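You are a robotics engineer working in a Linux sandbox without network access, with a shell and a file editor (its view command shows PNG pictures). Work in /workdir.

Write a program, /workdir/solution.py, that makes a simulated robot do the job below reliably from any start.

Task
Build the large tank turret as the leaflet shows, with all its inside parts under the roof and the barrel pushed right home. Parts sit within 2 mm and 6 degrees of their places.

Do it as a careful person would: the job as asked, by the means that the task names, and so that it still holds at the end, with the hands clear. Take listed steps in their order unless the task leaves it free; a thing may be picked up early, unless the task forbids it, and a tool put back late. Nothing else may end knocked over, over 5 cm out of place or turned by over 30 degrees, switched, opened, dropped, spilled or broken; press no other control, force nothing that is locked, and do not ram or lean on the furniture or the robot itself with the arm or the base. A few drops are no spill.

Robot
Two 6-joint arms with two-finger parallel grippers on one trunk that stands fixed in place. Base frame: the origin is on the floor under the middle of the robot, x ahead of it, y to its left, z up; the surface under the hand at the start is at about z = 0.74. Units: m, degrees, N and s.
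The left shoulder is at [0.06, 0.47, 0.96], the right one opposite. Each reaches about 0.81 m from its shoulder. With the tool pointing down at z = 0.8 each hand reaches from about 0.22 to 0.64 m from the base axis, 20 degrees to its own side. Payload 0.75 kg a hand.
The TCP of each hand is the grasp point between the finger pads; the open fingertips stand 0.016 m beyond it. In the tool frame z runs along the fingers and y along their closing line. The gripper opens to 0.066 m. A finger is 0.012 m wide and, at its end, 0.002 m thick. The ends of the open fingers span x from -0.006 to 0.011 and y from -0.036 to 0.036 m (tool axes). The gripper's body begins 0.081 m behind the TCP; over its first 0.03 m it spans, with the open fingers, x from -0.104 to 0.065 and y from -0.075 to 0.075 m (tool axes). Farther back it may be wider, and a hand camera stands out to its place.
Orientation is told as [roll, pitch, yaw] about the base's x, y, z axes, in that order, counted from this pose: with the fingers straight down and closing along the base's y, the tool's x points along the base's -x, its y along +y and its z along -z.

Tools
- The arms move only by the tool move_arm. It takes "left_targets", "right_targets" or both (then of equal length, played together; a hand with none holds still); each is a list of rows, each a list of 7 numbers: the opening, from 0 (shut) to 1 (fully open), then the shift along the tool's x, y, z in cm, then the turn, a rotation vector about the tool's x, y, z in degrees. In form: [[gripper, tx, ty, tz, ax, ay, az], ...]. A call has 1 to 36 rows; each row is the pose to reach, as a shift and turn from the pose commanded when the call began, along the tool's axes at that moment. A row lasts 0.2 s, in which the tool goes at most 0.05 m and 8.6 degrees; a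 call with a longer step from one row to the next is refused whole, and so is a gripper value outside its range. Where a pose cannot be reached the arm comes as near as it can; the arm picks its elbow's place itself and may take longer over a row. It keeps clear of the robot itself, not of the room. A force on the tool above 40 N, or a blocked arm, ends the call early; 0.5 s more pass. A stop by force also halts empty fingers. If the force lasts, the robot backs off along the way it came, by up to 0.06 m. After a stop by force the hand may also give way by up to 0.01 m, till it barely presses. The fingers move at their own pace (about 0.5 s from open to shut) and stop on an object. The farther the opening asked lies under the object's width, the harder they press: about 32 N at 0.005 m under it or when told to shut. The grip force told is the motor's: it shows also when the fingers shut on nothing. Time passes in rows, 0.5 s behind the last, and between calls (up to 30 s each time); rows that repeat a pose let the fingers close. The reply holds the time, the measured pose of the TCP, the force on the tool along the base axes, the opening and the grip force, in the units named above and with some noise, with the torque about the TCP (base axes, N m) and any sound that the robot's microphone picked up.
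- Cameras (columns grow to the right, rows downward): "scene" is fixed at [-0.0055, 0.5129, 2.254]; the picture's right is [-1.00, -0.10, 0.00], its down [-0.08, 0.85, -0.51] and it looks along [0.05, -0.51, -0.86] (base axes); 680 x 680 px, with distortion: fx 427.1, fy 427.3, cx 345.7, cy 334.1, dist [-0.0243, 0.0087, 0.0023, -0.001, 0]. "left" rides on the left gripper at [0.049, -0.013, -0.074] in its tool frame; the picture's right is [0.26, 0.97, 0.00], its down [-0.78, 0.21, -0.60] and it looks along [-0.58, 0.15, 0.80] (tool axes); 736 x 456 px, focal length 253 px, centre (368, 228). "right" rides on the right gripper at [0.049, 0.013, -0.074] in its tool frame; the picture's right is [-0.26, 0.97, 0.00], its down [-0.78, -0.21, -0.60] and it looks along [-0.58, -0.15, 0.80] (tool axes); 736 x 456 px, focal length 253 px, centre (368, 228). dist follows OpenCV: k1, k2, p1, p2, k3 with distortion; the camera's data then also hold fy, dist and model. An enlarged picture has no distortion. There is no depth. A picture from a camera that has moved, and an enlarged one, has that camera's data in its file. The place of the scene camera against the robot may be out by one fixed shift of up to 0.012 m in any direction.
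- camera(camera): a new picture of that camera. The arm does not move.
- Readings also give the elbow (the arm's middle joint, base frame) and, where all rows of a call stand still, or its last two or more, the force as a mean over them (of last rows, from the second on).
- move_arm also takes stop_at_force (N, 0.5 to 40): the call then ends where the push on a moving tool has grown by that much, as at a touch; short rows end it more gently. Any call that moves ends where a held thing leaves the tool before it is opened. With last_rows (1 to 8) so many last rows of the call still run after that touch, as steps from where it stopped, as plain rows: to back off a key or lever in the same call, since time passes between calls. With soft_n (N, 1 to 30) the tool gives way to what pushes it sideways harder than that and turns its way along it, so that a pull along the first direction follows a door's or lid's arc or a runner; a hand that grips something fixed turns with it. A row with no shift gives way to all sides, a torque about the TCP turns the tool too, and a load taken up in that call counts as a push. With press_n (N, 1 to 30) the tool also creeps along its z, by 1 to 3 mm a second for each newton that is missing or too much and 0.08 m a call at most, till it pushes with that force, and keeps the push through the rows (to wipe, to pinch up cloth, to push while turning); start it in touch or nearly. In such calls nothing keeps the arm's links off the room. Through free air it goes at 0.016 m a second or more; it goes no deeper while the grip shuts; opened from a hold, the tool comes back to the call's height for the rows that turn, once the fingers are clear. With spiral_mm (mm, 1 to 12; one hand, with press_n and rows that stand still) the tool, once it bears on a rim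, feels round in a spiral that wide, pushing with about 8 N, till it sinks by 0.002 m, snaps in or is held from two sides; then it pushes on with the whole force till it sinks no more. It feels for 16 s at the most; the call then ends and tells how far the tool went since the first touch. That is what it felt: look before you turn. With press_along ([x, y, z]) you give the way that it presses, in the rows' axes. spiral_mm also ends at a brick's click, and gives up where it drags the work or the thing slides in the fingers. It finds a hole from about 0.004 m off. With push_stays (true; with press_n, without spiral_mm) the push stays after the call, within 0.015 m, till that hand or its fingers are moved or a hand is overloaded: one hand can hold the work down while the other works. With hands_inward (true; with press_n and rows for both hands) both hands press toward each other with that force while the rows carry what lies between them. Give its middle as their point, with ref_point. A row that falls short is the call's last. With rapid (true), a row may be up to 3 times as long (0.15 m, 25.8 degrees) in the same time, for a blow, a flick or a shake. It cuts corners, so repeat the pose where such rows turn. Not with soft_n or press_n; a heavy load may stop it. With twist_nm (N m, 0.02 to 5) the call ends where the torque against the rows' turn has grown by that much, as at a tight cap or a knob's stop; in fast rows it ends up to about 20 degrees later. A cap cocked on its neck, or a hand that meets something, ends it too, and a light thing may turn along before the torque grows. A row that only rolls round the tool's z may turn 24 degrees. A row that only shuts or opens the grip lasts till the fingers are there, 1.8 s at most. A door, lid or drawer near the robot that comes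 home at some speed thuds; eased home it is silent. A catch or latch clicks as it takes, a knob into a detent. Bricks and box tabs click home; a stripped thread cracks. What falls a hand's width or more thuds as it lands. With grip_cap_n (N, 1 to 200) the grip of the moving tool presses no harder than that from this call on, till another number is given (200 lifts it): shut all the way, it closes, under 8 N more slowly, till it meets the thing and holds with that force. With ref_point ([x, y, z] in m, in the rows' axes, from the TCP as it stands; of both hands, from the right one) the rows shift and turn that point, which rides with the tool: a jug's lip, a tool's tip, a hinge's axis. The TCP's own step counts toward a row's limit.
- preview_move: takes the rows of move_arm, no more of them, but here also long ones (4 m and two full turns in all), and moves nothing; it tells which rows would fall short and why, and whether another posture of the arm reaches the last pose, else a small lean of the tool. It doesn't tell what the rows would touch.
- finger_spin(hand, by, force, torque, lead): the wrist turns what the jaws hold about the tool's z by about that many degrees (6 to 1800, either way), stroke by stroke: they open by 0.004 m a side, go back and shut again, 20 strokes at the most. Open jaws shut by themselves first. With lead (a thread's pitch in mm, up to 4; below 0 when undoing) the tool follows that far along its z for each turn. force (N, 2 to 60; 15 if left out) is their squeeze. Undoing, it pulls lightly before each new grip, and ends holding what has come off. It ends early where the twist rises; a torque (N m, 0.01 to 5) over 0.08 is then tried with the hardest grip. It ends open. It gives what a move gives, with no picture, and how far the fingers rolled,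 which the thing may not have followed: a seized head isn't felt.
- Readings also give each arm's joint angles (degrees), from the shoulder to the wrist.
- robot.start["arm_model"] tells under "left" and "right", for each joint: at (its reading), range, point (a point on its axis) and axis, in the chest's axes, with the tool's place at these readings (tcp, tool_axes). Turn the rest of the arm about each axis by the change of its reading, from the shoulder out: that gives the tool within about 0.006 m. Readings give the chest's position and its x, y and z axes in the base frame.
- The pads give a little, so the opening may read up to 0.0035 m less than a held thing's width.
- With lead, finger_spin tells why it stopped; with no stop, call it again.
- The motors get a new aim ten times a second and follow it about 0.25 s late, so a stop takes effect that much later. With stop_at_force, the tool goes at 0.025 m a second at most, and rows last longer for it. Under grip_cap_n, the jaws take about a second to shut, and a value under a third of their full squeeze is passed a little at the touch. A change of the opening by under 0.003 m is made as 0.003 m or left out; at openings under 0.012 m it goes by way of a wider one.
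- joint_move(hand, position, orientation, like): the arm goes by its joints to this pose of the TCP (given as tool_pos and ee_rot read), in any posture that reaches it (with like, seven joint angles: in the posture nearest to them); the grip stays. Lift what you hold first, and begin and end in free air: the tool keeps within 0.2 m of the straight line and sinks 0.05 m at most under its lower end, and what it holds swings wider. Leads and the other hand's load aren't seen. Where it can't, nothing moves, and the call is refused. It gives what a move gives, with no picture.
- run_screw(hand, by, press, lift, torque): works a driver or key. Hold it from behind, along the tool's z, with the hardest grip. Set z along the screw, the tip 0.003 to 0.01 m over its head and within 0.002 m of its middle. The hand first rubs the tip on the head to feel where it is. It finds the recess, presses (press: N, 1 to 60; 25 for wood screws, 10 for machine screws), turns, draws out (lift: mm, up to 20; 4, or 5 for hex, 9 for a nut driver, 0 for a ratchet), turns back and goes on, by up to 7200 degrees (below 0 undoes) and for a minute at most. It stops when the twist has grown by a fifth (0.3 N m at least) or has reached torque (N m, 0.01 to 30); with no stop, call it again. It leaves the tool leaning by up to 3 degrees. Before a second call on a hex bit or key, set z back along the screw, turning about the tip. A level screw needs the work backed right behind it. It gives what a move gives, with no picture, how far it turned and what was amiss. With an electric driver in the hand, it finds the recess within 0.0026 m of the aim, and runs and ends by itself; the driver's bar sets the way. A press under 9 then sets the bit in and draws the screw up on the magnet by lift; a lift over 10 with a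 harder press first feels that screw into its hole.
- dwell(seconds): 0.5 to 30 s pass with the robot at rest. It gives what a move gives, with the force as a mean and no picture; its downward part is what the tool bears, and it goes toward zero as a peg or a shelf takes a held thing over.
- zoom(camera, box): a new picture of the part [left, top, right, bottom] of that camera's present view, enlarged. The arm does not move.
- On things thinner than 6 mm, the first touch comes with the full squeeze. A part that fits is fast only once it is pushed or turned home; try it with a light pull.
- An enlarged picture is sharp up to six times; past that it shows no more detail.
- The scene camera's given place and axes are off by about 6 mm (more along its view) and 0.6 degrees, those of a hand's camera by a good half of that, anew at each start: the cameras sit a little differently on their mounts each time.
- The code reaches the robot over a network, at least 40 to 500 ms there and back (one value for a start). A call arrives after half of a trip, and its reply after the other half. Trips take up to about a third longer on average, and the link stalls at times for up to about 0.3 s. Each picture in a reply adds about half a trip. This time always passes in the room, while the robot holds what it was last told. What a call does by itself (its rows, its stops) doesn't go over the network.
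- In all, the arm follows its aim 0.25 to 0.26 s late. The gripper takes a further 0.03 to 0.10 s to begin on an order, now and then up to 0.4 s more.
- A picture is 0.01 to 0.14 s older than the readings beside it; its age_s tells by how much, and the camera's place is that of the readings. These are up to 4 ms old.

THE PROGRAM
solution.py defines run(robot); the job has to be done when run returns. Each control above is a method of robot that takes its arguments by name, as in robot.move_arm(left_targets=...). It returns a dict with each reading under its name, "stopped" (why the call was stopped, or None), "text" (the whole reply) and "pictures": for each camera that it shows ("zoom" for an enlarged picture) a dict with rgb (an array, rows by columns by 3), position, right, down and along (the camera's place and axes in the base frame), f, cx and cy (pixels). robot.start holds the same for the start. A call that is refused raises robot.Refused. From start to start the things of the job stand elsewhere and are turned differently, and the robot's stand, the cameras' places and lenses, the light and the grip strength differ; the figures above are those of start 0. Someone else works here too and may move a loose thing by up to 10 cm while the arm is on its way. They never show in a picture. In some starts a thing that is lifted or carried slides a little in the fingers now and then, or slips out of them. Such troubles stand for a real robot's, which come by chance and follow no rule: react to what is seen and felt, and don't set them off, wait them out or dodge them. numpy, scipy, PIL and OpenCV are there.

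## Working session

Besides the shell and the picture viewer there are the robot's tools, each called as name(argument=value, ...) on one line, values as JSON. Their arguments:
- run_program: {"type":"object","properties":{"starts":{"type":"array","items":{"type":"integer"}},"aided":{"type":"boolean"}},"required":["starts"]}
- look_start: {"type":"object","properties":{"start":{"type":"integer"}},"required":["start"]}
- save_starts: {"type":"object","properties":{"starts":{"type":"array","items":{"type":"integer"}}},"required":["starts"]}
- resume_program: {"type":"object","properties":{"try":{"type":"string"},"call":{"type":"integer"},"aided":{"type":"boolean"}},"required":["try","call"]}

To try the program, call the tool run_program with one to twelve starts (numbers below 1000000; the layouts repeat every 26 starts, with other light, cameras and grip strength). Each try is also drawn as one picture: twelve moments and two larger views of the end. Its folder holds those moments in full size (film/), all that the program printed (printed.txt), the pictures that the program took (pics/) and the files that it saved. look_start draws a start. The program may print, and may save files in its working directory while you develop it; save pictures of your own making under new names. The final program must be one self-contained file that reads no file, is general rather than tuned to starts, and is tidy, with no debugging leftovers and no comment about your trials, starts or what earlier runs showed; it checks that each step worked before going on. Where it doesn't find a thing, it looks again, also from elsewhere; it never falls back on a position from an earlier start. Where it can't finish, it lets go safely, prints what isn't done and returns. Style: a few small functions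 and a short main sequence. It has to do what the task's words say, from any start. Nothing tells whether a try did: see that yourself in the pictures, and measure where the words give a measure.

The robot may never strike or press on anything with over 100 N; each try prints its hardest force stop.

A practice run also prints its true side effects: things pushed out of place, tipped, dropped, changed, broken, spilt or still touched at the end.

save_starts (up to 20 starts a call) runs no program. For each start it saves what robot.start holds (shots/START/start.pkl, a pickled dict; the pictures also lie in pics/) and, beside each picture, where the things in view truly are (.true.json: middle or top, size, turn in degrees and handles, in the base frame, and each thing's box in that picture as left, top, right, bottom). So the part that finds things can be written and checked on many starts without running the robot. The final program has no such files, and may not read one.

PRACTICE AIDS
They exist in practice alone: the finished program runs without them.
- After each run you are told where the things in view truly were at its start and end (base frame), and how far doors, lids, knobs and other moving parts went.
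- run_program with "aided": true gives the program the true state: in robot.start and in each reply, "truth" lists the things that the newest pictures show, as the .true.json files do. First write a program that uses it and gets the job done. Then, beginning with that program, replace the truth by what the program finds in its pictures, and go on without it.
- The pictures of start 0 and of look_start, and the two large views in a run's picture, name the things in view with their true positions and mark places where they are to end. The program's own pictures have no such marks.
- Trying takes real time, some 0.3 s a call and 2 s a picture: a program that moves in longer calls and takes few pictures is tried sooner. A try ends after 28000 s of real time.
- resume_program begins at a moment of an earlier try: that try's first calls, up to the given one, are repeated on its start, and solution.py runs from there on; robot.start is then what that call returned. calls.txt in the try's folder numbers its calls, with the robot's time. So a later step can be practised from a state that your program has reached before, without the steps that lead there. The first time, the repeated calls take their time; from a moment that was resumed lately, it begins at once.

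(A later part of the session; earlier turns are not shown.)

```bash
cd /workdir && cat src/c_vision.py src/d_arm.py
```

```text
# ---------------------------------------------------------------- seeing

BOARD_BLUE = np.array([68, 100, 137])
# For each paint: redness, blueness and brightness (as in Picture.colours), and how far each may be off.
PAINTS = np.array([[-.2, -.8, 4.3, .17, .3, .65], [.8, -.55, 4.25, .2, .25, .6], [.52, -1.7, 4.6, .3, .65, .7],
                   [1.4, -.4, 4.4, .5, .3, .6], [0, 0, 3.55, .27, .35, .5], [-.05, 0, 4.1, .25, .35, .6], [.06, -.2, 4.9, .17, .25, .6],
                   [0, 0, 4.6, .4, .5, .9], [.44, -.8, 4.9, .12, .2, .45], [-.82, .7, 4.6, .2, .2, .5], [0, 0, 0, 99, 99, 99]], 'f4')


def likeness(colours, paints):
    table = PAINTS[paints]
    return 1 / (1 + (((colours - table[..., :3]) / table[..., 3:]) ** 2).sum(-1) ** 2 / 6)


def sample(image, uv):
    flat = (uv - .5).astype('f4').reshape(-1, uv.shape[-2], 2)
    found = cv2.remap(image, flat, None, cv2.INTER_LINEAR, borderMode=cv2.BORDER_REPLICATE)
    return found.reshape(uv.shape[:-1] + image.shape[2:])


class Picture:
    """A picture of a hand's camera, with the readings of that arm."""

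    def __init__(self, arm, data):
        self.arm, self.rgb, self.opening = arm, data['rgb'], arm.opening
        self.focus, self.centre = data['f'], np.array([data['cx'], data['cy']])
        self.readings = arm.inverse(camera_pose(data) @ inv(arm.told_mount))
        self.locate()

    def locate(self):
        """Works out where the camera was, and which pixels the fingers leave clear."""
        self.tool = self.arm.forward(self.readings + self.arm.offsets)
        self.camera = self.tool @ self.arm.mount
        self.view, self.blurred = inv(self.camera), {}
        self.clear = np.ones(self.rgb.shape[:2], 'u1')
        corners = fingers(self.opening).corners
        for side in (1, -1):
            finger = np.vstack([corners[corners[:, 1] * side > 0], [-20, side * (self.opening / 2 + 40), -60]])
            self.cover(apply(self.tool, finger), .5, self.clear)
        self.clear[[0, 1, -2, -1]] = self.clear[:, [0, 1, -2, -1]] = 0

    def cover(self, points, margin, image, value=0):
        """Paints over the convex hull of some points, and a margin round it."""
        hull = cv2.convexHull(self.project(points).astype('i4'))
        cv2.fillConvexPoly(image, hull, value)
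        cv2.polylines(image, [hull], True, value, min(int(2 * margin * self.scale(points.mean(0))) + 1, 99))

    def project(self, points):
        seen = apply(self.view, points)
        return seen[..., :2] / np.maximum(seen[..., 2:], 3) * self.focus + self.centre

    def scale(self, point):
        """Pixels to the millimetre at a point."""
        return self.focus / max(apply(self.view, point)[2], 3)

    def rays(self, uv):
        return np.c_[(uv - self.centre) / self.focus, np.ones(len(uv))]

    def colours(self, blur):
        """Redness, blueness and brightness on log scales."""
        blur = 2 ** round(np.log2(max(blur, 1)))
        if blur not in self.blurred:
            logs = np.log(cv2.GaussianBlur(self.rgb * self.arm.balance.astype('f4'), (0, 0), .8 * blur) + 10)
            self.blurred[blur] = logs @ np.array([[2.5, 0, 0], [-2.5, -2.5, 1], [0, 2.5, 0]], 'f4')
        return self.blurred[blur]

    def contour(self, mesh, T, count, others=()):
        """Points on the visible edges of a mesh: their places, normals in the picture, paints on both sides, spacing."""
        faces, edges = apply(self.view @ T, mesh.faces), apply(T, mesh.edges)
        a, b = (((mesh.normals @ (self.view @ T)[:3, :3].T) * faces[:, 0]).sum(1) < 0)[mesh.sides.T]
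        edges = edges[(a != b) | (a & mesh.marked)]
        ends = np.cumsum(norm(edges[:, 1] - edges[:, 0], axis=1))
        along = (np.arange(count) + .5) * ends[-1] / count
        index = np.searchsorted(ends, along)
        tangents = unit(edges[index, 1] - edges[index, 0])
        points = edges[index, 1] - tangents * (ends[index] - along)[:, None]
        uv, depth = self.project(points), apply(self.view, points)[:, 2]
        run = self.project(points + .1 * tangents) - uv
        normals = unit(run) @ [[0, 1], [-1, 0]]
        keep = (sample(self.clear, uv) > 0) & (depth > 10) & (norm(run, axis=1) * depth > .04 * self.focus)
        points, uv, normals, depth = points[keep], uv[keep], normals[keep], depth[keep]
        faces = np.concatenate([faces] + [apply(self.view @ P, other.faces) for other, P in others])
        paints = np.concatenate([mesh.paints] + [other.paints for other, _ in others] + [[-1]])
        reach, hit = first_hit(faces, self.rays(np.r_[uv + .1 * normals, uv - .1 * normals]))
        keep = reach.reshape(2, -1).max(0) > depth - .7
        return points[keep], normals[keep], paints[hit].reshape(2, -1)[:, keep], ends[-1] / count

    def edginess(self, uv, normals, paints, width):
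        """Contrast across edges supposed at these pixels, and how well the colours on both sides suit them."""
        image = self.colours(width / 1.5)
        a, b = sample(image, uv + width * normals), sample(image, uv - width * normals)
        return norm(a - b, axis=-1), (.15 + .85 * likeness(a, paints[0])) * (.15 + .85 * likeness(b, paints[1]))

    def edges_near(self, points, normals, paints, reach):
        """Offsets (mm) and strengths of the edges within reach of contour points, along their normals."""
        scale = self.focus / apply(self.view, points)[:, 2]
        steps = np.linspace(-reach, reach, 25)[:, None]
        uv = self.project(points) + (steps * scale)[..., None] * normals
        contrast, suits = self.edginess(uv, normals, paints, max(1.5, reach * np.median(scale) / 6))
        a, b, c = contrast[:-2], contrast[1:-1], contrast[2:]
        offsets = steps[1:-1] + reach / 24 * np.clip((a - c) / np.minimum(a - 2 * b + c, -1e-6), -1, 1)
        peaks = (b >= a) & (b > c) & (sample(self.clear, uv[1:-1]) > 0)
        return offsets, peaks * b ** 2 / (b ** 2 + .03) * suits[1:-1]


def fit(mesh, T, pictures, freedom, reaches=(5, 2.5, 1.5), others=(), count=500):
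    """Moves a mesh onto the edges in pictures, within its freedom (degrees about and mm along the base axes).

    Returns the pose and the share of the visible contour that was found there."""
    pivot, start, x, score = shift(*apply(T, mesh.middle)), T, np.zeros(6), 0
    for reach in reaches:
        found = []
        for picture in pictures:
            points, normals, paints, spacing = picture.contour(mesh, T, count, others)
            if len(points) > 8:
                seen = apply(picture.view, points)
                push = np.c_[normals, -(normals * seen[:, :2]).sum(1) / seen[:, 2]] @ picture.view[:3, :3]
                J = np.c_[np.radians(np.cross(points - apply(T, mesh.middle), push)), push]
                grain = np.maximum(1, 2.5 * seen[:, 2] / picture.focus)
                offsets, strengths = picture.edges_near(points, normals, paints, reach)
                lengths = np.where(paints[0] == paints[1], .4, 1) * spacing / grain ** 2
                found.append((J, offsets.T + (J @ x)[:, None], strengths.T, lengths))
        if not found:
            return T, 0
        J, offsets, strengths, lengths = map(np.concatenate, zip(*found))
        for spread in np.geomspace(reach / 2, reach / 5, 8):
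            pulls = strengths * np.exp(-.5 * ((offsets - (J @ x)[:, None]) / spread) ** 2)
            pulls *= (lengths / (pulls.sum(1) + .1))[:, None]
            x = np.linalg.solve(J.T * pulls.sum(1) @ J + np.diag(1 / np.square(freedom)), J.T @ (pulls * offsets).sum(1))
        T = pivot @ motion(x) @ inv(pivot) @ start
        score = np.average((strengths * np.exp(-((offsets - (J @ x)[:, None]) / .8) ** 2)).max(1), weights=lengths)
    return T, score


def slide(mesh, T, picture, shifts, width, others=(), count=150):
    """The best of some shifts of a pose, judged by edges of the given coarseness (mm), and its score."""
    points, normals, paints, _ = picture.contour(mesh, T, count, others)
    if len(points) < 8:
        return T, 0
    uv = picture.project(points + shifts[:, None])
    contrast, suits = picture.edginess(uv, normals, paints, max(1.5, width * picture.scale(points.mean(0))))
    scores = np.average(contrast / (contrast + .4) * suits, 1, np.where(paints[0] == paints[1], .4, 1))
    return shift(*shifts[scores.argmax()]) @ T, scores.max()


def lattice(reach, step, axes=(X, Y)):
    steps = np.arange(-(reach // step), reach // step + 1) * step
    return np.array(list(itertools.product(steps, repeat=len(axes)))) @ np.array(axes)


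def find_mount(arm, pictures):
    """Sets where the camera sits on the hand, from the outline of the fingers."""
    tips = fingers(arm.opening, FINGER[-2:])
    tips.marked[:] = False
    tips.sides[(tips.edges[..., 2] < 0).all(1)] = 0
    picture = copy.copy(pictures[0])
    picture.rgb = np.maximum(np.sort([p.rgb for p in pictures], 0)[-2], (48 / arm.balance).astype('f4'))  # hides their hollows
    picture.blurred = {}
    picture.clear = np.ones_like(picture.clear)
    T = picture.tool
    for reach, step in ((15, 1.5), (4, .8)):
        T, _ = slide(tips, T, picture, lattice(reach, step, (X, Y, Z)), step / 1.5)
    T, score = fit(tips, T, [picture], [.1, .1, .1, 9, 9, 9])
    if score < .3:
        raise Trouble(f'the {arm.side} camera does not show the fingers')
    arm.mount = inv(T) @ picture.camera
    return score


def blue_of(picture):
    colours = picture.colours(1)
    return ((colours[..., 1] - colours[..., 0] > .75) & (colours[..., 0] < -.3) & (colours[..., 2] > 3.7)) * picture.clear


def board_marks(picture):
    """Rays to points of the board's outline and to points of its printed grid."""
    blue, colours = cv2.morphologyEx(blue_of(picture), cv2.MORPH_OPEN, np.ones((3, 3))), picture.colours(1)
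    warmth = colours[..., 0] - colours[..., 1]
    wood = ((warmth > .7) & (colours[..., 0] > .2) & (colours[..., 2] > 4.3)).astype('u1')
    rim = (np.abs(warmth + .15) < .55) * cv2.dilate(blue, np.ones((5, 5))) * cv2.dilate(wood, np.ones((5, 5))) * picture.clear
    grey = colours[..., 2] + colours[..., 0] / 5
    ridge = (grey - cv2.GaussianBlur(grey, (0, 0), 2.5)) * cv2.erode(blue, np.ones((9, 9)))
    lines = ridge > max(np.quantile(ridge, 1 - .06 * blue.mean()), .005)
    return [picture.rays(np.argwhere(mask)[::step, ::-1] + .5) for mask, step in ((rim, 3), (lines, 4))]


def on_plane(camera, rays, height=0):
    rays = rays @ camera[:3, :3].T
    return camera[:2, 3] + rays[:, :2] * (camera[2, 3] - height) / np.maximum(-rays[:, 2:], .05)


def calibrate(arms, pictures):
    """Finds each camera's mount and colour cast, the errors of the joint readings, and the pose of the board."""
    for arm in arms:
        own = [p for p in pictures if p.arm is arm]
        arm.balance = BOARD_BLUE / np.median(np.concatenate([p.rgb[blue_of(p) > 0] for p in own]), 0)
        find_mount(arm, own)
    for picture in pictures:
        picture.locate()
    marks = [board_marks(p) for p in pictures]
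    ground = lattice(700, 10).reshape(141, 141, 3) + [400, 0, BOARD_TOP]
    votes = sum(sample((2. * blue_of(p) - 1) * p.clear, p.project(ground)) * (unit(p.camera[:3, 3] - ground)[..., 2] > .5) for p in pictures)
    guess = shift(*ground.reshape(-1, 3)[cv2.blur(np.sign(votes), tuple(BOARD_HALF[::-1] // 5 + 1)).argmax()])
    doubt = np.r_[np.tile([3] * 6 + [.4] * 3 + [.4] * 3, 2), 10, 50, 50, .5]

    def unpack(x):
        return guess @ motion([0, 0, *x[24:]]), {arm: (y[:6], motion(y[6:]) @ arm.mount) for arm, y in zip(arms, x[:24].reshape(2, 12))}

    def misses(x, spread, grid):
        board, errors = unpack(x)
        out = [x / doubt]
        for picture, (rim, lines) in zip(pictures, marks):
            offsets, mount = errors[picture.arm]
            camera = inv(board) @ picture.arm.forward(picture.readings + offsets) @ mount
            miss = (np.abs(on_plane(camera, rim)) - BOARD_HALF).max(1)
            if grid:
                off = (on_plane(camera, lines) + GRID / 2) % GRID - GRID / 2
                miss = np.r_[miss[::4], off[np.arange(len(off)), np.abs(off).argmin(1)]]
            out.append(.5 * miss / np.hypot(miss, spread))
        return np.concatenate(out)

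    x = np.zeros(len(doubt))
    for stage in ((30, False), (10, False), (3, False), (3, True), (1.2, True)):
        x = least_squares(misses, x, x_scale=doubt, args=stage, max_nfev=12, ftol=1e-4).x
    board, errors = unpack(x)
    for arm in arms:
        arm.offsets, arm.mount = errors[arm]
        arm.read(arm.reply)
    for picture in pictures:
        picture.locate()
    return board


# ---------------------------------------------------------------- the arms

JOINT_LOW, JOINT_HIGH = np.array([-165, -95, 22, -140, 15, -168]), np.array([165, 67, 165, 140, 122, 168])
UPPER_ARM, FOREARM, WRIST = np.array([60, 0, 300]), 300, 200
SAG, PACE = np.array([0, -1.15, -.55, 0, 0, 0]), np.array([3, 3, 4, 6, 6, 8])
FRICTION, JERK = np.array([.24, .75, .38, .2, .17, .27]), np.array([.1, .09, .15, .13, .15, .15])


def between(A, B, share):
    """The pose that lies this share of the straight way from A to B."""
    step = inv(A) @ B
    return A @ motion(share * np.r_[rotation_vector(step), step[:3, 3]])


def gap(A, B, lever=100):
    """How far two poses are apart, a turn being counted at the end of a lever."""
    step = inv(A) @ B
    return norm(step[:3, 3]) + lever * np.radians(norm(rotation_vector(step)))


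class Arm:
    """One arm, moved so as to make up for the sag and the friction of its joints."""

    def __init__(self, robot, side):
        self.robot, self.side, self.sign = robot, side, 1 if side == 'left' else -1
        self.shoulder = np.array([60, 470 * self.sign, 960])
        self.offsets, self.sag, self.play = np.zeros(6), SAG.copy(), np.ones(6)
        self.grip, self.balance = FULL_OPEN, np.ones(3)
        self.load = self.held = None  # the part in the hand, and its pose in the tool frame
        self.read(robot.start)
        self.command = self.reading
        self.told_mount = inv(self.reading) @ camera_pose(robot.start['pictures'][side])
        self.mount = self.told_mount

    def forward(self, q):
        elbow = shift(*self.shoulder) @ turn(Z, q[0]) @ turn(Y, q[1]) @ shift(*UPPER_ARM) @ turn(Y, q[2])
        return elbow @ shift(z=FOREARM) @ pose(Rotation.from_euler('ZYZ', q[3:], degrees=True).as_matrix()) @ shift(z=WRIST)

    def inverse(self, T):
        """Joint angles for one pose or a stack of poses; beyond its reach the arm is stretched."""
        w = T[..., :3, 3] - WRIST * T[..., :3, 2] - self.shoulder
        upper, crank = norm(UPPER_ARM), np.arctan2(UPPER_ARM[0], UPPER_ARM[2])
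        bend = np.arccos(np.clip(((w * w).sum(-1) - upper ** 2 - FOREARM ** 2) / (2 * upper * FOREARM), -1, 1))
        lift = np.arctan2(norm(w[..., :2], axis=-1), w[..., 2]) - np.arctan2(FOREARM * np.sin(bend), upper + FOREARM * np.cos(bend))
        swing = np.arctan2(w[..., 1], w[..., 0])
        R = np.swapaxes(Rotation.from_euler('ZY', np.stack([swing, lift + bend], -1)).as_matrix(), -1, -2) @ T[..., :3, :3]
        wrist = np.arctan2(R[..., 1, 2], R[..., 0, 2]), np.arccos(np.clip(R[..., 2, 2], -1, 1)), np.arctan2(R[..., 2, 1], -R[..., 2, 0])
        return np.degrees(np.stack([swing, lift - crank, bend + crank, *wrist], -1))

    def spare(self, T):
        """Degrees that the tightest joint has left at these poses."""
        q = self.inverse(T) - self.offsets
        return np.minimum(q - JOINT_LOW, JOINT_HIGH - q).min(-1)

    def read(self, reply):
        angles, place = reply[self.side + '_ee_rot'], reply[self.side + '_tool_pos']
        self.reading = pose(Rotation.from_euler('xyz', angles, degrees=True).as_matrix(), 1000 * np.array(place)) @ DOWN
        self.joints = self.inverse(self.reading) + self.offsets
        self.tool = self.forward(self.joints)
        self.opening = 1000 * reply[self.side + '_opening']
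        self.reply = reply

    def send(self, joint_rows):
        """Commands true joint angles, row by row, in steps that the robot takes."""
        poses = [self.command]
        for q in joint_rows:
            A, B = poses[-1], self.forward(q - self.offsets + self.sag * self.strain(q))
            n = int(max(norm(B[:3, 3] - A[:3, 3]) / 48, norm(rotation_vector(inv(A) @ B)) / 8.3)) + 1
            poses += [between(A, B, k / n) for k in range(1, n + 1)]
        for k in range(1, len(poses), 36):
            steps = inv(self.command) @ np.array(poses[k:k + 36])
            rows = [[self.grip / FULL_OPEN, *S[:3, 3] / 10, *rotation_vector(S)] for S in steps]
            self.read(self.robot.move_arm(**{self.side + '_targets': np.array(rows).tolist()}))
            self.command = self.command @ steps[-1]
            if self.reply['stopped']:
                self.command = self.reading
                raise Trouble(f"the {self.side} arm was stopped: {self.reply['stopped']}")

    def strain(self, q):
        """How the shoulder's load, and with it its sag and friction, grows with the reach."""
        return np.array([1, norm(self.forward(q)[:2, 3] - self.shoulder[:2]) / 480, 1, 1, 1, 1])

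    def follow(self, path, learn=True):
        """Goes through joint angles, leading each joint against its friction, and ends with no pull on them."""
        path = np.array(path)
        ways = np.clip(np.diff(np.vstack([self.joints, path]), axis=0) / .01, -1, 1)
        rows = [q + self.strain(q) * FRICTION * self.play * way for q, way in zip(path, ways)]
        self.send(rows + rows[-1:] * 2 + [path[-1]])
        if learn:
            miss = np.clip(path[-1] - self.joints, -1, 1) * np.abs(ways[-1])
            self.sag = np.clip(self.sag + miss * [.1, .4, .3, .1, .15, .1], SAG - .6, SAG + .6)
            self.play = np.clip(self.play + .06 * miss * ways[-1] / FRICTION, .5, 1.6)

    def glide(self, T, step=10, learn=True):
        """Goes straight to a pose, by that many millimetres a row."""
        n = int(gap(self.tool, T) / step) + 1
        self.follow(self.inverse(np.array([between(self.tool, T, k / n) for k in range(1, n + 1)])), learn)

    def settle(self, T, within, point=np.zeros(3), loose=Z):
        """Nudges the tool to a pose, as judged at a point that it carries and less strictly along one direction.

        Joints stick and jerk, so only those move that do more good than harm."""
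        def miss(q):
            P = self.forward(q)
            off = apply(P, point) - apply(T, point)
            return np.r_[.6 * rotation_vector(P @ inv(T)), off - .5 * (off @ loose) * loose]

        for attempt in range(12):
            now = miss(self.joints)
            note('nudge', miss=norm(now))
            if norm(now) < within * 1.05 ** attempt or (attempt > 2 and norm(now) > 3):
                break
            J = np.array([miss(self.joints + .1 * e) - now for e in np.eye(6)]).T / .1
            options = []
            for moving in list(itertools.product((0, 1), repeat=6))[1:]:
                step = np.linalg.lstsq(J * moving, -now, rcond=None)[0]
                options.append((norm(now + J @ step) ** 2 + norm(J * moving * JERK) ** 2, step))
            step = min(options, key=lambda option: option[0])[1]
            self.follow(np.linspace(self.joints, self.joints + step, int(np.abs(step).max() / .3) + 3)[1:])

    def wiggle(self, T, twist):
        """Presses lightly toward a pose while the wrist circles and twists."""
        q, a = self.inverse(T), np.radians(np.arange(12) * 75)
        lead = self.strain(q) * FRICTION * [0, 1, .5, 0, 0, 0]
        circles = np.c_[np.zeros((12, 3)), .65 * np.cos(a) / max(np.sin(np.radians(q[4])), .5), .65 * np.sin(a), twist * np.sin(1.4 * a)]
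        self.send([*(q + lead + circles), q + lead, q])

    def work_in(self, T, twist=None):
        """Goes down to a pose, wiggling where the tool is held back if a twist is given; returns how far it stays short."""
        def short():
            return self.tool[2, 3] - T[2, 3]

        stalls = 0
        while short() > .3 and stalls < 2:
            was = short()
            self.glide(shift(z=max(was - 4, -1.5)) @ T, 3, learn=False)
            note('push', lag=short(), off=(T - self.tool)[:3, 3], force=self.reply[self.side + '_wrist_force'])
            if twist and short() > max(was - 2.5, 1):
                self.wiggle(shift(z=short() - 2) @ T, twist)
                note('wiggle', lag=short(), off=(T - self.tool)[:3, 3])
            stalls = stalls + 1 if short() > was - .8 else 0
        return short()

    def travel(self, T, lifts=lambda way: np.zeros(len(way))):
        """Goes to a pose by the joints, with each pose on the way lifted by as much as `lifts` asks for."""
        a, b = self.joints, self.inverse(T)
        way = np.array([self.forward(q) for q in np.linspace(a, b, int((np.abs(b - a) / PACE).max()) + 2)])
        way[:, 2, 3] += maximum_filter1d(np.maximum(lifts(way), 0), 3)
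        if way[0, 2, 3] > self.tool[2, 3] + 3:
            self.glide(way[0], learn=False)
        self.follow(self.inverse(way[1:]))
        if way[-1, 2, 3] > T[2, 3]:
            self.glide(T)

    def jump(self, T):
        """Goes to a pose high above the table, which makes the commanded pose known."""
        angles = Rotation.from_matrix((T @ DOWN)[:3, :3]).as_euler('xyz', degrees=True)
        q = self.inverse(T) * [-self.sign, 1, 1, -self.sign, 1, -self.sign]
        self.read(self.robot.joint_move(hand=self.side, position=(T[:3, 3] / 1000).tolist(), orientation=angles.tolist(),
                                        like=np.insert(q, 2, 0).tolist()))
        self.command = T

    def look(self, point=None, size=0):
        """A picture, enlarged round a point if one is given."""
        if point is None:
            return Picture(self, self.robot.camera(camera=self.side)['pictures'][self.side])
        data = self.robot.start['pictures'][self.side]
        seen, whole = apply(inv(self.tool @ self.mount), point), np.array(data['rgb'].shape[1::-1])
        half = whole / 2 * np.clip(2 * size * data['f'] / seen[2] / whole[1], 1 / 6, 1)
        middle = np.clip(seen[:2] / seen[2] * data['f'] + [data['cx'], data['cy']], half, whole - half)
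        window = np.r_[middle - half, middle + half].round().astype(int).tolist()
        return Picture(self, self.robot.zoom(camera=self.side, box=window)['pictures']['zoom'])

    def viewpoint(self, point, distance=220):
        """A pose from which the camera sees a point clear of the fingers, from as steeply above as the arm can."""
        heading = np.degrees(np.arctan2(*(point - self.shoulder)[1::-1]))
        aim = apply(self.mount, distance * unit(np.array([0, -.45, 1])))
        poses = np.array([shift(*point) @ hand(0, 0, 0, heading, lean) @ shift(*-aim) for lean in range(0, 55, 5)])
        return poses[np.argmax(np.minimum(self.spare(poses), 8))]

        if min(opening, self.grip, self.opening + 2) < FULL_OPEN:
            self.grip = float(np.clip(opening, 0, FULL_OPEN))
            self.send([self.joints] * 4)


def camera_pose(data):
    return pose(Rotation.from_matrix(np.array([data['right'], data['down'], data['along']]).T).as_matrix(), 1000 * np.array(data['position']))


def hand(x, y, z, heading=0, lean=0, roll=0):
    """The tool pointing down, turned to a heading, its tip leaning ahead and to the left."""
    return shift(x, y, z) @ turn(Z, heading) @ turn(Y, -lean) @ turn(X, roll) @ DOWN
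```

```bash
cd /workdir && cat src/e_scene.py src/e_scene2.py
```

```text
# ---------------------------------------------------------------- finding the parts

CELL = 2
PLAN = lattice(600, CELL).reshape(601, 601, 3)[160:450]  # points of the board's plane, in the board's frame
RESTING, LEANING = np.array([.4, .4, 30, 30, 30, .4]), np.array([10, 10, 30, 30, 30, 4])


def stamp(mesh, T, size):
    """The outline of a mesh from above, as a square picture round its middle."""
    image = np.zeros((2 * size + 1,) * 2, 'u1')
    corners = apply(T, mesh.corners) - apply(T, mesh.middle)
    return cv2.fillConvexPoly(image, cv2.convexHull(np.round(corners[:, 1::-1] / CELL + size).astype('i4')), 1)


class Chart:
    """The heights of some placed meshes and of the table under them, by the square millimetre."""

    def __init__(self, table, things):
        self.heights = {0: np.full((900, 1500), table, 'f4')}
        faces = np.concatenate([apply(T, mesh.faces) for mesh, T in things])
        for face in faces[np.argsort(faces[..., 2].max(1))]:
            cv2.fillConvexPoly(self.heights[0], np.stack(self.cells(face)[::-1], 1), face[:, 2].max())

    @staticmethod
    def cells(points):
        return np.clip(points[..., 0] + .5, 0, 899).astype('i4'), np.clip(points[..., 1] + 750.5, 0, 1499).astype('i4')

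    def under(self, points, margin=0):
        """The greatest height within a margin of each point; with a margin below zero, the least."""
        if margin not in self.heights:
            disc = cv2.getStructuringElement(cv2.MORPH_ELLIPSE, (2 * abs(margin) + 1,) * 2)
            self.heights[margin] = (cv2.dilate if margin > 0 else cv2.erode)(self.heights[0], disc)
        return self.heights[margin][self.cells(points)]

    def lift(self, points, margin=0):
        """How far a body of points has to rise to stand on what is under it."""
        return (self.under(points, margin) - points[..., 2]).max(-1)


class Scene:
    """The board and what is known of the parts that are not yet built in."""

    def __init__(self, board, parts):
        self.board, self.parts = board, list(parts)
        self.ground = Chart(board[2, 3] + TABLE - BOARD_TOP, [(BOARD, board)])

    def chart(self, *without, more=()):
        things = [(part.mesh, part.pose) for part in self.known() if part not in without]
        return Chart(self.board[2, 3] + TABLE - BOARD_TOP, [(BOARD, self.board), (LEAFLET, self.board), *things, *more])

    def grounded(self, part, T):
        """The pose raised or lowered till the part touches the board or the table."""
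        return shift(z=self.ground.lift(apply(T, part.points), -2)) @ T

    def lying(self, part, spot, attitude):
        return self.grounded(part, shift(*spot[:2]) @ attitude @ shift(*-part.mesh.middle))

    def slope(self, spot, reach):
        """The axis about which a thing would tip off the board's edge here, or None if the edge is out of reach."""
        place = apply(inv(self.board), spot)[:2]
        beyond = np.abs(place) - BOARD_HALF
        if abs(beyond.max()) < reach:
            return np.cross(Z, self.board[:3, beyond.argmax()] * np.sign(place[beyond.argmax()]))

    def likeliest(self, part, pictures, tried):
        """The spot and heading at which a part's colours and outline best stand out, and by how much."""
        points = apply(self.board, PLAN + [0, 0, 12])
        shown, weight = 0, 1e-3
        for picture in pictures:
            colours, uv = picture.colours(1), picture.project(points)
            maps = np.dstack([np.max([likeness(colours, paint) for paint in paints], 0) for paints in (part.colours, [WOOD, BLUE])])
            for x0, x1, y0, y1, z in FITTINGS:
                picture.cover(box(x0, x1, y0, y1, 0, z, WOOD, self.board)[0].reshape(-1, 3), 0, maps, (0, 1))
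            for other in self.known():
                picture.cover(apply(other.pose, other.mesh.corners), 3, maps, (0, 1))
            steep = (sample(picture.clear, uv) * unit(picture.camera[:3, 3] - points)[..., 2] ** 6)[..., None]
            shown, weight = shown + steep * sample(maps, uv), weight + steep
        own, ground = np.moveaxis(shown / weight, 2, 0).astype('f4')
        size, best = int(part.mesh.radius / CELL) + 8, []
        own *= cv2.morphologyEx(ground, cv2.MORPH_CLOSE, np.ones((size + 20,) * 2))  # leaves out mats, leaflet and floor
        allowed = self.chart(*self.parts).under(points) < points[..., 2] + 170
        for spot in tried:
            allowed &= norm(points - spot, axis=-1) > 20
        for heading in np.arange(0, 180, 500 / part.mesh.radius):
            inner = stamp(part.mesh, turn(Z, heading) @ part.rests[0], size)
            outer = cv2.dilate(inner, np.ones((13, 13))) - cv2.dilate(inner, np.ones((5, 5)))
            scores = cv2.filter2D(own, -1, inner / inner.sum() - outer / outer.sum()) * allowed
            best.append((scores.max(), heading, scores.argmax()))
        score, heading, cell = max(best)
        return points.reshape(-1, 3)[cell], heading, score

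    def known(self):
        return [part for part in self.parts if part.pose is not None]

    def refit(self, part, T, pictures, reaches=(5, 2.5, 1.5)):
        """Fits a loose part to pictures, standing as it can on the board, on the table or on the edge between them."""
        others = [(p.mesh, p.pose) for p in self.near(T, part)]

        def fitted(P, freedom):
            for stage in (reaches[:2], reaches[1:]):
                P, score = fit(part.mesh, self.grounded(part, P), pictures, freedom, stage, others, 300)
            return P, score

        flat = fitted(part.laid_flat(T), RESTING)
        if np.ptp(self.ground.under(apply(T, part.points), -2)) == 0 and flat[1] > .4:
            return flat
        leaning = fitted(T, LEANING)
        return leaning if leaning[1] > 1.1 * flat[1] else flat

    def near(self, T, part):
        middle = apply(T, part.mesh.middle)
        return [p for p in self.known() if p is not part
                and norm(apply(p.pose, p.mesh.middle) - middle) < p.mesh.radius + part.mesh.radius + 20]

    def identify(self, part, pictures, spot, heading):
        """The pose near a spot in which a part fits the pictures best, and its score. The first picture is the close one."""
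        axis, found = self.slope(spot, part.mesh.radius), []
        large = part.mesh.radius > LARGE
        tips = [np.eye(4)] + ([] if axis is None or large else [turn(axis, 15), turn(axis, 30)])
        for rest, tip in itertools.product(part.rests, tips):
            headings = np.arange(0, 360 / (part.turns if abs(rest[2, 2]) > .999 else 1), 15)
            for a in heading + np.r_[-6:7:2, 174:187:2] if large else headings:
                T = self.lying(part, spot, tip @ turn(Z, a) @ rest)
                found.append(slide(part.mesh, T, pictures[0], lattice(16 + part.mesh.radius / 8, 2), 1.5))
        found.sort(key=lambda pair: -pair[1])
        return max((self.refit(part, T, pictures) for T, _ in found[:6]), key=lambda pair: pair[1])


# ---------------------------------------------------------------- planning

MOVE_COST, SLACK, ROBOT_FRONT = 4, 5, 250
SPOTS = lattice(380, 10)[np.abs(lattice(380, 10)[:, 0] + 15) < 115]  # where things may be set down, in the board's frame


def awkwardness(arm, part, poses, chart):
    """What each grip costs an arm at each of some poses of a part; infinite where it cannot be had."""
    tools = (poses[:, None] @ part.grips).reshape(-1, 4, 4)
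    costs, usable = np.full(len(tools), np.inf), np.flatnonzero(tools[:, 2, 2] < -.55)
    if len(usable):
        spare = np.minimum(arm.spare(tools[usable]), arm.spare(shift(z=50) @ tools[usable]))
        usable, spare = usable[spare > 3], spare[spare > 3]
        grip = usable % len(part.grips)
        points = apply_each(tools[usable].astype('f4'), hand_points(part.widths + SLACK).astype('f4')[grip])
        costs[usable] = part.costs[grip] + 5 * (1 + tools[usable, 2, 2]) + 12 / spare
        for margin, penalty in ((0, np.inf), (2, 1.5), (5, .5)):
            costs[usable] += np.where(chart.lift(points, margin) > -margin / 2 - .5, penalty, 0)
    return costs.reshape(len(poses), len(part.grips))


def stopovers(scene, arms, part, chart):
    """Poses in which a part could lie free on the board: near each arm, and between them."""
    spots, poses = apply(scene.board, SPOTS), []
    far = np.array([norm(spots[:, :2] - arm.shoulder[:2], axis=1) for arm in arms])
    for rest in part.rests[:2]:
        for heading in np.arange(0, 360 / (part.turns if rest[2, 2] > .999 else 1), 22.5):
            T = turn(Z, heading) @ rest @ shift(*-part.mesh.middle)
            T = shift(z=-apply(T, part.points)[:, 2].min()) @ T
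            points = spots[:, None] + apply(T, part.points)
            free = (chart.under(points, 6) < spots[0, 2] + 1).all(1) & (chart.lift(points) > -1)
            free &= (chart.under(points, -8) > spots[0, 2] - 1).mean(1) > (.7 if part.mesh is ROOF else .9)
            crowded = sum(35 * (chart.under(points, margin).max(1) > spots[0, 2] + 11) for margin in (14, 28))
            for distance in (*np.abs(far - 440), far.max(0)) if free.any() else ():
                poses.append(shift(*spots[np.where(free, distance + crowded, np.inf).argmin()]) @ T)
    return np.array(poses).reshape(-1, 4, 4)


def first_move(start, stops, goals):
    """Of the cheapest way to a goal, the first grip and the index of the pose to go to among stops and goals.

    Each argument holds the costs of all grips, a row for each pose."""
    costs = np.r_[stops, 1.5 * goals]
    to_go = np.r_[np.full(len(stops), np.inf), np.zeros(len(goals))]
    for _ in range(3):
        to_go = np.minimum(to_go, ((to_go[:, None] + costs).min(0) + costs).min(1) + MOVE_COST)
    totals = start + to_go[:, None] + costs
    index, grip = np.unravel_index(totals.argmin(), totals.shape)
    return grip, index, totals.min()


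def plan(scene, arms, part, goals, fitters, reserved=()):
    """The arm, the grip and the pose for a part's next move, and whether that pose is one of the goals.

    With no goals, any upright pose clear of what is reserved will do."""
    chart = scene.chart(part)

    def costs(poses, able=arms):
        return np.hstack([awkwardness(arm, part, poses, chart) + (0 if arm in able else np.inf) for arm in arms])

    stops = stopovers(scene, arms, part, scene.chart(part, more=reserved))
    if goals is None:
        goals = stops[np.abs(stops[:, 2, :3] @ part.rests[0][2, :3]) > .99]
    start, ends = costs(part.pose[None]), costs(goals, fitters)
    if (start + ends).min() < MOVE_COST:
        stops = stops[:1]
    grip, index, total = first_move(start, costs(stops), ends)
    note('plan', part=part.name, total=total)
    if not np.isfinite(total):
        raise Trouble(f'there is no way to take the {part.name}')
    return arms[grip // len(part.grips)], grip % len(part.grips), np.r_[stops, goals][index], index >= len(stops)


def in_the_way(scene, arms, site):
    """The loose parts that lie where the turret is to stand, or so near it that they would be hard to take."""
    def cost(part, *more):
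        chart = scene.chart(part, scene.parts[0], more=more)
        return min(awkwardness(arm, part, part.pose[None], chart).min() for arm in arms)

    taken = Chart(0, [(SITE, site)])
    return [part for part in scene.known()[1:]
            if taken.under(apply(part.pose, part.points)).max() > 0 or cost(part, (SITE, site)) > cost(part) + 2]


def choose_site(scene, arms):
    """A pose for the shell where the left hand reaches all of it from above and the right hand can push the barrel in."""
    sites = np.array([scene.board @ shift(*spot) @ turn(Z, heading) for spot in SPOTS[SPOTS[:, 0] > -110] for heading in range(-130, -59, 10)])
    costs = sum(np.maximum(norm(apply_each(sites, np.array([[x, 0, 0]]))[:, 0, :2] - arm.shoulder[:2], axis=1) - easy, 0) ** 2 / 400
                for arm, x, easy in ((arms[0], 115, 480), (arms[0], 0, 460), (arms[1], 170, 590)))
    costs[sites[:, 0, 3] + 370 * sites[:, 0, 0] < ROBOT_FRONT] = np.inf
    sites, costs = sites[np.argsort(costs)[:3000]], np.sort(costs)[:3000]
    turret = SHELL.joined(Mesh(rod(9, 0, 255, GREEN)), BORE).points(10)
    costs[scene.ground.lift(apply_each(sites, turret), 4) > .5] = np.inf
    for part in scene.known()[1:]:
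        costs += (40 if part.mesh is ROOF else 3) * (Chart(0, [(part.mesh, part.pose)]).under(apply_each(sites, SITE.points(10) * [1, 1, 0]), 5).max(1) > 0)
    note('site', cost=costs.min())
    return sites[costs.argmin()]
```

```bash
cd /workdir && cat src/f_bench.py dev/logger.py dev/x_build.py
```

```text
# ---------------------------------------------------------------- the work

# Poses of the left hand (mirrored for the right) that show the table: x, y, z, heading, lean, roll. The first is the parking pose.
SURVEY = [(260, 380, 970, 0, 0, 0), (400, 340, 970, 0, 12, 0), (480, 300, 970, -10, 26, 0), (460, 100, 970, 0, 25, 0),
          (290, 110, 970, -10, 0, 0), (400, 130, 900, -90, 5, -15), (400, 260, 900, 70, 0, 15)]
SEARCH_ORDER = ['roof', 'shell', 'barrel', 'cupola', 'wide hatch', 'mantlet', 'small hatch', 'breech', 'seat', 'rack', 'radio']
BACKING = hand(-92.5, 0, 26, 0, 20) @ shift(1.4, 0, -FINGERTIP)
HELD, SLID = np.array([.2, .2, .3, .3, .3, .2]), np.array([9, 9, 9, 4, 4, 4])


def survey_poses(arm):
    return [hand(x, y * arm.sign, z, heading * arm.sign, lean, roll * arm.sign) for x, y, z, heading, lean, roll in SURVEY]


def heading_of(part, T):
    R = T @ inv(part.rests[0])
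    return np.degrees(np.arctan2(R[1, 0], R[0, 0]))


def backed(T, distance):
    """A tool pose drawn back upward, without sweeping the fingers sideways."""
    return shift(*distance * unit(Z - T[2, 1] * T[:3, 1])) @ T


class Bench:
    """Both arms at work in the scene."""

    def __init__(self, robot):
        self.arms, self.parts = [Arm(robot, side) for side in ('left', 'right')], kit()
        self.turret, self.reserved = self.parts[0], []
        self.scene = self.busy = None

    def fly(self, arm, T):
        """Takes a hand, and its load, over all that is known to stand on the way."""
        if self.scene is None:
            return arm.travel(T)
        chart, points = self.scene.chart(arm.load), hand_points(arm.opening)
        if arm.load:
            points = np.r_[points, apply(arm.held, arm.load.points)]

        def lifts(way):
            swept = apply_each(way, points)
            return np.maximum(chart.lift(swept, 14) + 15, self.scene.board[2, 3] + 45 - swept[..., 2].min(1))

        arm.travel(T, lifts)

    def park(self, arm):
        self.fly(arm, survey_poses(arm)[0])

    def use(self, arm):
        """Opens a hand for work, and parks the other one."""
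        if self.busy not in (arm, None):
            self.park(self.busy)
        self.busy = arm
        arm.set_grip(FULL_OPEN)

    def survey(self):
        pictures = []
        for arm in self.arms:
            self.use(arm)
            for T in survey_poses(arm):
                self.fly(arm, T)
                pictures.append(arm.look())
        return pictures

    def begin(self):
        for arm in self.arms:
            arm.jump(survey_poses(arm)[0])
        pictures = self.survey()
        self.scene = Scene(calibrate(self.arms, pictures), self.parts)
        self.search(pictures)

    def close_look(self, point, size):
        arm = min(self.arms, key=lambda a: norm(point - a.shoulder) - 30 * (a is self.busy))
        self.use(arm)
        self.fly(arm, arm.viewpoint(point))
        return arm.look(point, size)

    def search(self, pictures):
        """Finds the parts whose place is not known: picks likely spots in the pictures and looks at each from near."""
        for part in sorted(self.scene.parts, key=lambda p: SEARCH_ORDER.index(p.name)):
            tried = []
            while part.pose is None and len(tried) < 4:
                spot, heading, _ = self.scene.likeliest(part, pictures, tried)
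                views = [self.close_look(spot, part.mesh.radius + 25)] + pictures
                rivals = {p.name: p for p in self.scene.parts if p.pose is None and abs(p.mesh.radius - part.mesh.radius) < 20
                          and (GREEN in p.colours) == (GREEN in part.colours)}
                (T, score), best = max(((self.scene.identify(p, views, spot, heading), p) for p in rivals.values()), key=lambda found: found[0][1])
                note('search', part=part.name, spot=spot, heading=heading, best=best.name, T=T, score=score)
                if score > .24:
                    best.pose = T
                else:
                    tried.append(spot)

    def pick(self, arm, part, k):
        """Looks at a part from just above and takes it with grip k, unless it lies otherwise than was planned for."""
        grip, width, planned = part.grips[k], part.widths[k], part.pose
        self.use(arm)
        self.fly(arm, backed(planned @ grip, 48))
        middle = apply(planned, part.mesh.middle)
        picture = arm.look(middle, part.mesh.radius + 20)
        T, score = self.scene.refit(part, planned, [picture])
        if score < .3:
            T, score = max((T, score), self.scene.identify(part, [picture], middle, heading_of(part, planned)), key=lambda f: f[1])
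        note('pick', part=part.name, was=part.pose, T=T, score=score, grip=grip)
        part.pose = T if score > .22 else None
        if part.pose is None:
            raise Trouble(f'the {part.name} is no longer where it was')
        chart = self.scene.chart(part)
        if gap(planned, T, 20) > (3 if np.isinf(awkwardness(arm, part, T[None], chart)[0, k]) else 12):
            return False
        openings = width + np.arange(16, SLACK - 1, -1)
        free = chart.lift(apply(T @ grip, hand_points(openings)), 2) < 0
        arm.set_grip(openings[np.argmax(free | (openings == openings[-1]))])
        for distance in (14, 0):
            arm.glide(backed(T @ grip, distance), 6, learn=distance > 0)
            arm.settle(backed(T @ grip, distance), 1)
        arm.set_grip(0)
        miss = inv(T @ grip) @ arm.tool
        note('gripped', opening=arm.opening, width=width, miss=miss)
        if not -4.5 < arm.opening - width < 2:
            part.costs[k] += 1
            raise Trouble(f'the fingers did not close on the {part.name}')
        arm.load, arm.held = part, inv(grip @ motion(np.r_[rotation_vector(miss) * Y, miss[:3, 3] * (X + Z)]))
        return True

    def sight(self, arm, turret=None):
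        """Takes a picture to see how the load sits in the hand, and where the turret stands."""
        part, picture, others = arm.load, arm.look(), []
        if turret:
            self.watch(picture, [(part.mesh, picture.tool @ arm.held)])
            others = [(turret.mesh, turret.pose)]
        (T, score), (slid, better) = (fit(part.mesh, picture.tool @ arm.held, [picture], freedom, reaches, others)
                                      for freedom, reaches in ((HELD, (2.5, 1.5, 1)), (SLID, (7, 4, 2, 1))))
        if better > 1.2 * score:
            T, score = slid, better
        note('sight', part=part.name, was=picture.tool @ arm.held, T=T, score=score, opening=arm.opening)
        if score < .1:
            raise Trouble(f'the {part.name} has slipped')
        arm.held = inv(picture.tool) @ T

    def watch(self, picture, others=()):
        """Follows the turret, which stands loose on the board."""
        turret = self.turret
        start = self.scene.grounded(turret, turret.laid_flat(turret.pose))
        T, score = fit(turret.mesh, start, [picture], [.3, .3, 2, 3, 3, .7], (5, 2.5, 1.2), others, 1200)
        note('watch', was=turret.pose, T=T, score=score)
        if score > .15:
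            turret.pose = T

    def release(self, arm):
        arm.load.pose, arm.load = arm.tool @ arm.held, None
        arm.set_grip(arm.opening + SLACK + 2.5)
        arm.glide(backed(arm.tool, 12), 3, learn=False)
        arm.glide(backed(arm.tool, 40))

    def put_down(self, arm, T, look=True):
        self.fly(arm, shift(z=12) @ T @ inv(arm.held))
        if look:
            self.sight(arm)
        arm.glide(shift(z=4) @ T @ inv(arm.held), 4)
        arm.settle(shift(z=4) @ T @ inv(arm.held), 1)
        arm.work_in(T @ inv(arm.held))
        self.release(arm)

    def fetch(self, part, goals, fitters):
        """Moves a part by stopovers till a hand holds it in a grip that suits a goal; returns that arm and goal."""
        for _ in range(10):
            arm, k, T, final = plan(self.scene, self.arms, part, goals, fitters, self.reserved)
            if self.pick(arm, part, k):
                if final:
                    return arm, T
                self.put_down(arm, T)
        raise Trouble(f'the {part.name} does not come to lie well')

    def aim(self, arm, place, back):
        """The tool's pose with its load that far short of a place in the turret."""
        return self.turret.pose @ place @ shift(z=back) @ inv(arm.held)

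    def insert(self, arm, place):
        """Brings the load over its place by sight and works it home."""
        part = arm.load
        high = max(part.sink + 12, 60 - place[2, 3])
        self.fly(arm, self.aim(arm, place, high))
        self.sight(arm, self.turret)
        arm.settle(self.aim(arm, place, high), 1)
        for _ in range(5):
            arm.glide(self.aim(arm, place, part.sink + 3), 5)
            self.sight(arm, self.turret)
            arm.settle(self.aim(arm, place, part.sink + 2), .6, arm.held[:3, 3])
            short = arm.work_in(self.aim(arm, place, 0), min(2, 70 / part.mesh.radius))
            note('insert', part=part.name, short=short)
            if short < 2.2:
                return self.release(arm)
        raise Trouble(f'the {part.name} does not go in')

    def back_up(self, arm):
        """Sets the fingertips of a hand against the turret's rear wall."""
        arm.set_grip(22)
        self.fly(arm, self.turret.pose @ shift(-8, 0, 45) @ BACKING)
        self.watch(arm.look())
        arm.glide(self.turret.pose @ shift(-6) @ BACKING, 6)
        arm.glide(self.turret.pose @ BACKING, 2)
        arm.settle(self.turret.pose @ BACKING, 1)

    def shove(self, arm, other, place):
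        """Pushes the barrel in till the other hand has given way; returns how far it stays short."""
        rest, back, given, way = other.tool, arm.load.sink, 0, -self.turret.pose[:3, 0]
        while given < 9 and back > -25:
            back -= 4
            T = shift(z=-1.5 * (back < 5)) @ self.aim(arm, place, back)  # a little low, to keep the mantlet down
            arm.glide(T, 2, learn=False)
            if given > 1.5:
                arm.wiggle(T, .7)
            other.read(arm.reply)
            given = (other.tool - rest)[:3, 3] @ way
            note('shove', back=back, given=given, short=back + given + (T - arm.tool)[:3, 3] @ way, off=(arm.tool - T)[:3, 3])
        self.turret.pose = shift(*given * way) @ self.turret.pose
        return back + given + (T - arm.tool)[:3, 3] @ way

    def push_home(self, arm, place):
        """Slides the barrel into the mantlet, against the left hand."""
        left, sink = self.arms[0], arm.load.sink
        if gap(arm.tool, self.aim(arm, place, 10), 0) > 20:
            self.fly(arm, self.aim(arm, place, sink + 15))
        for _ in range(3):
            self.back_up(left)
            self.sight(arm, self.turret)
            arm.glide(self.aim(arm, place, sink + 5), 3)
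            self.sight(arm, self.turret)
            arm.settle(self.aim(arm, place, sink + 2), .7, apply(arm.held, -sink * Z), self.turret.pose[:3, 0])
            short = self.shove(arm, left, place)
            left.glide(self.turret.pose @ shift(-8) @ BACKING, 3, learn=False)
            self.park(left)
            if short < 4:
                return self.release(arm)
            arm.glide(self.aim(arm, place, sink + 15), 3, learn=False)
        raise Trouble('the barrel does not go in')

    def check(self, arm, part, place):
        """Looks whether a part sits in its place, if need be from a second side."""
        arm.set_grip(FULL_OPEN)
        pictures, turret = [arm.look()], self.turret
        self.watch(pictures[0], [(part.mesh, turret.pose @ place)])
        goal = turret.pose @ place
        for freedom in ([3, 3, 3, 1, 1, 1], SLID):
            T, score = fit(part.mesh, goal, pictures, freedom, (4, 2, 1.2), [(turret.mesh, turret.pose)])
            off = inv(goal) @ T
            note('check', part=part.name, was=goal, T=T, score=score)
            if score > .2 and norm(off[:3, 3]) < 2 and norm(rotation_vector(off)[:2 if part.turns > 6 else 3]) < 5:
                return
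            pictures.append(self.close_look(goal[:3, 3], part.mesh.radius + 25))
        part.pose = T if score > .24 else None
        raise Trouble(f'the {part.name} is not in its place')

    def build_in(self, part):
        goals = self.turret.pose @ part.places
        arm, T = self.fetch(part, goals, self.arms[1:] if part.mesh is BARREL else self.arms[:1])
        place = inv(self.turret.pose) @ T
        (self.push_home if part.mesh is BARREL else self.insert)(arm, place)
        self.check(arm, part, place)
        self.turret.mesh = self.turret.mesh.joined(part.mesh, place)
        self.scene.parts.remove(part)

    def set_up_shell(self, shell):
        """Takes the shell out of its cradle, to where the hands reach into it."""
        site = choose_site(self.scene, self.arms)
        self.reserved = [(SITE, site)]
        for part in in_the_way(self.scene, self.arms, site):
            self.put_down(*self.fetch(part, None, self.arms))
        self.put_down(*self.fetch(shell, site[None], self.arms))

    def let_go(self):
        """Puts back what a hand still holds, and parks both arms."""
        for arm in self.arms:
            if arm.load:
                arm.set_grip(0)
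                if arm.opening < 2:
                    arm.load.pose, arm.load = None, None
            if arm.grip == 0 and not arm.load:
                arm.set_grip(arm.opening + SLACK)
            self.park(arm)
            arm.jump(survey_poses(arm)[0])
            if arm.load:
                self.put_down(arm, arm.load.pose, look=False)
                self.park(arm)
        self.busy = None

    def persist(self, step, part):
        """Does a step with a part; after trouble, lets go, finds what is lost and tries again."""
        for attempt in range(6):
            try:
                if attempt:
                    self.let_go()
                for _ in range(2):
                    if part.pose is None:
                        self.search(self.survey())
                if part.pose is None:
                    break
                return step(part)
            except Trouble as trouble:
                print(f'{part.name}: {trouble}')
                note('trouble', text=str(trouble))
        raise Trouble(f'gave up on the {part.name}')


import pickle, time
np.set_printoptions(legacy='1.25', suppress=True, precision=1, linewidth=200)
LOG = []


def note(what, **k):
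    LOG.append((what, copy.deepcopy(k)))


class Spy:
    "passes calls on, and keeps pictures, readings and truth"
    def __init__(s, robot): s.robot, s.start, s.Refused, s.calls = robot, robot.start, robot.Refused, 0
    def __getattr__(s, name):
        def call(**k):
            r = getattr(s.robot, name)(**k); s.calls += 1
            if name in ('move_arm', 'joint_move'):
                extra = [l for l in r['text'].split('\n') if not l.startswith(('time_s', 'left', 'right', 'chest'))]
                if extra or r['stopped']: note('said', call=s.calls, text=extra, stopped=r['stopped'])
            if 'truth' in r and r.get('pictures'): LOG.append(('truth', r['truth']))
            return r
        return call


_init = Picture.__init__
def _logged(self, arm, data):
    _init(self, arm, data); self.index = sum(e[0] == 'picture' for e in LOG)
    d = dict(data); d['rgb'] = cv2.imencode('.png', data['rgb'])[1]
    LOG.append(('picture', dict(side=arm.side, data=d, reply={k: v for k, v in arm.reply.items() if k not in ('pictures', 'truth', 'arm_model')}, call=getattr(arm.robot, 'calls', 0))))
Picture.__init__ = _logged


def save(bench, robot):
    cal = bench.scene and (bench.scene.board, [(a.offsets, a.mount, a.balance, a.told_mount) for a in bench.arms])
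    pickle.dump(dict(start=robot.start, log=LOG, cal=cal), open('log.pkl', 'wb'))


def checkpoint(bench, name):
    arms = [{k: v for k, v in vars(a).items() if k not in ('robot', 'reply', 'load')} for a in bench.arms]
    note('state', name=name, call=bench.arms[0].robot.calls, arms=arms, board=bench.scene.board, busy=bench.arms.index(bench.busy) if bench.busy else 0,
         poses=[p.pose for p in bench.parts], loose=[p in bench.scene.parts for p in bench.parts], site=bench.reserved[0][1] if bench.reserved else None)


_follow = Arm.follow
def _logged_follow(self, path, learn=True):
    before, sag, play = self.joints, self.sag.copy(), self.play.copy()
    _follow(self, path, learn)
    note('follow', side=self.side, before=before, aim=np.array(path[-1]), after=self.joints, sag=sag, play=play, n=len(path), learn=learn)
Arm.follow = _logged_follow


_send = Arm.send
def _logged_send(self, rows):
    _send(self, rows)
    note('sent', side=self.side, command=self.inverse(self.command) + self.offsets, joints=self.joints, sag=self.sag * self.strain(self.joints), opening=self.opening,
         wrench=self.reply[self.side + '_wrist_force'] + self.reply[self.side + '_ft_torque'], time=self.reply['time_s'])
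Arm.send = _logged_send


def run(robot):
    bench = restore(robot) if 'restore' in globals() else Bench(Spy(robot))
    try:
        if not bench.scene:
            bench.begin()
            checkpoint(bench, 'shell')
        if not bench.reserved:
            bench.persist(bench.set_up_shell, bench.turret)
        for part in bench.scene.parts[1:]:
            note('part', part=part.name, call=bench.arms[0].robot.calls); checkpoint(bench, part.name)
            bench.persist(bench.build_in, part)
        bench.let_go()
    except Trouble as trouble:
        print(trouble)
    finally:
        save(bench, robot)
    print([p.name for p in bench.scene.parts[1:]], round(time.process_time()))
```

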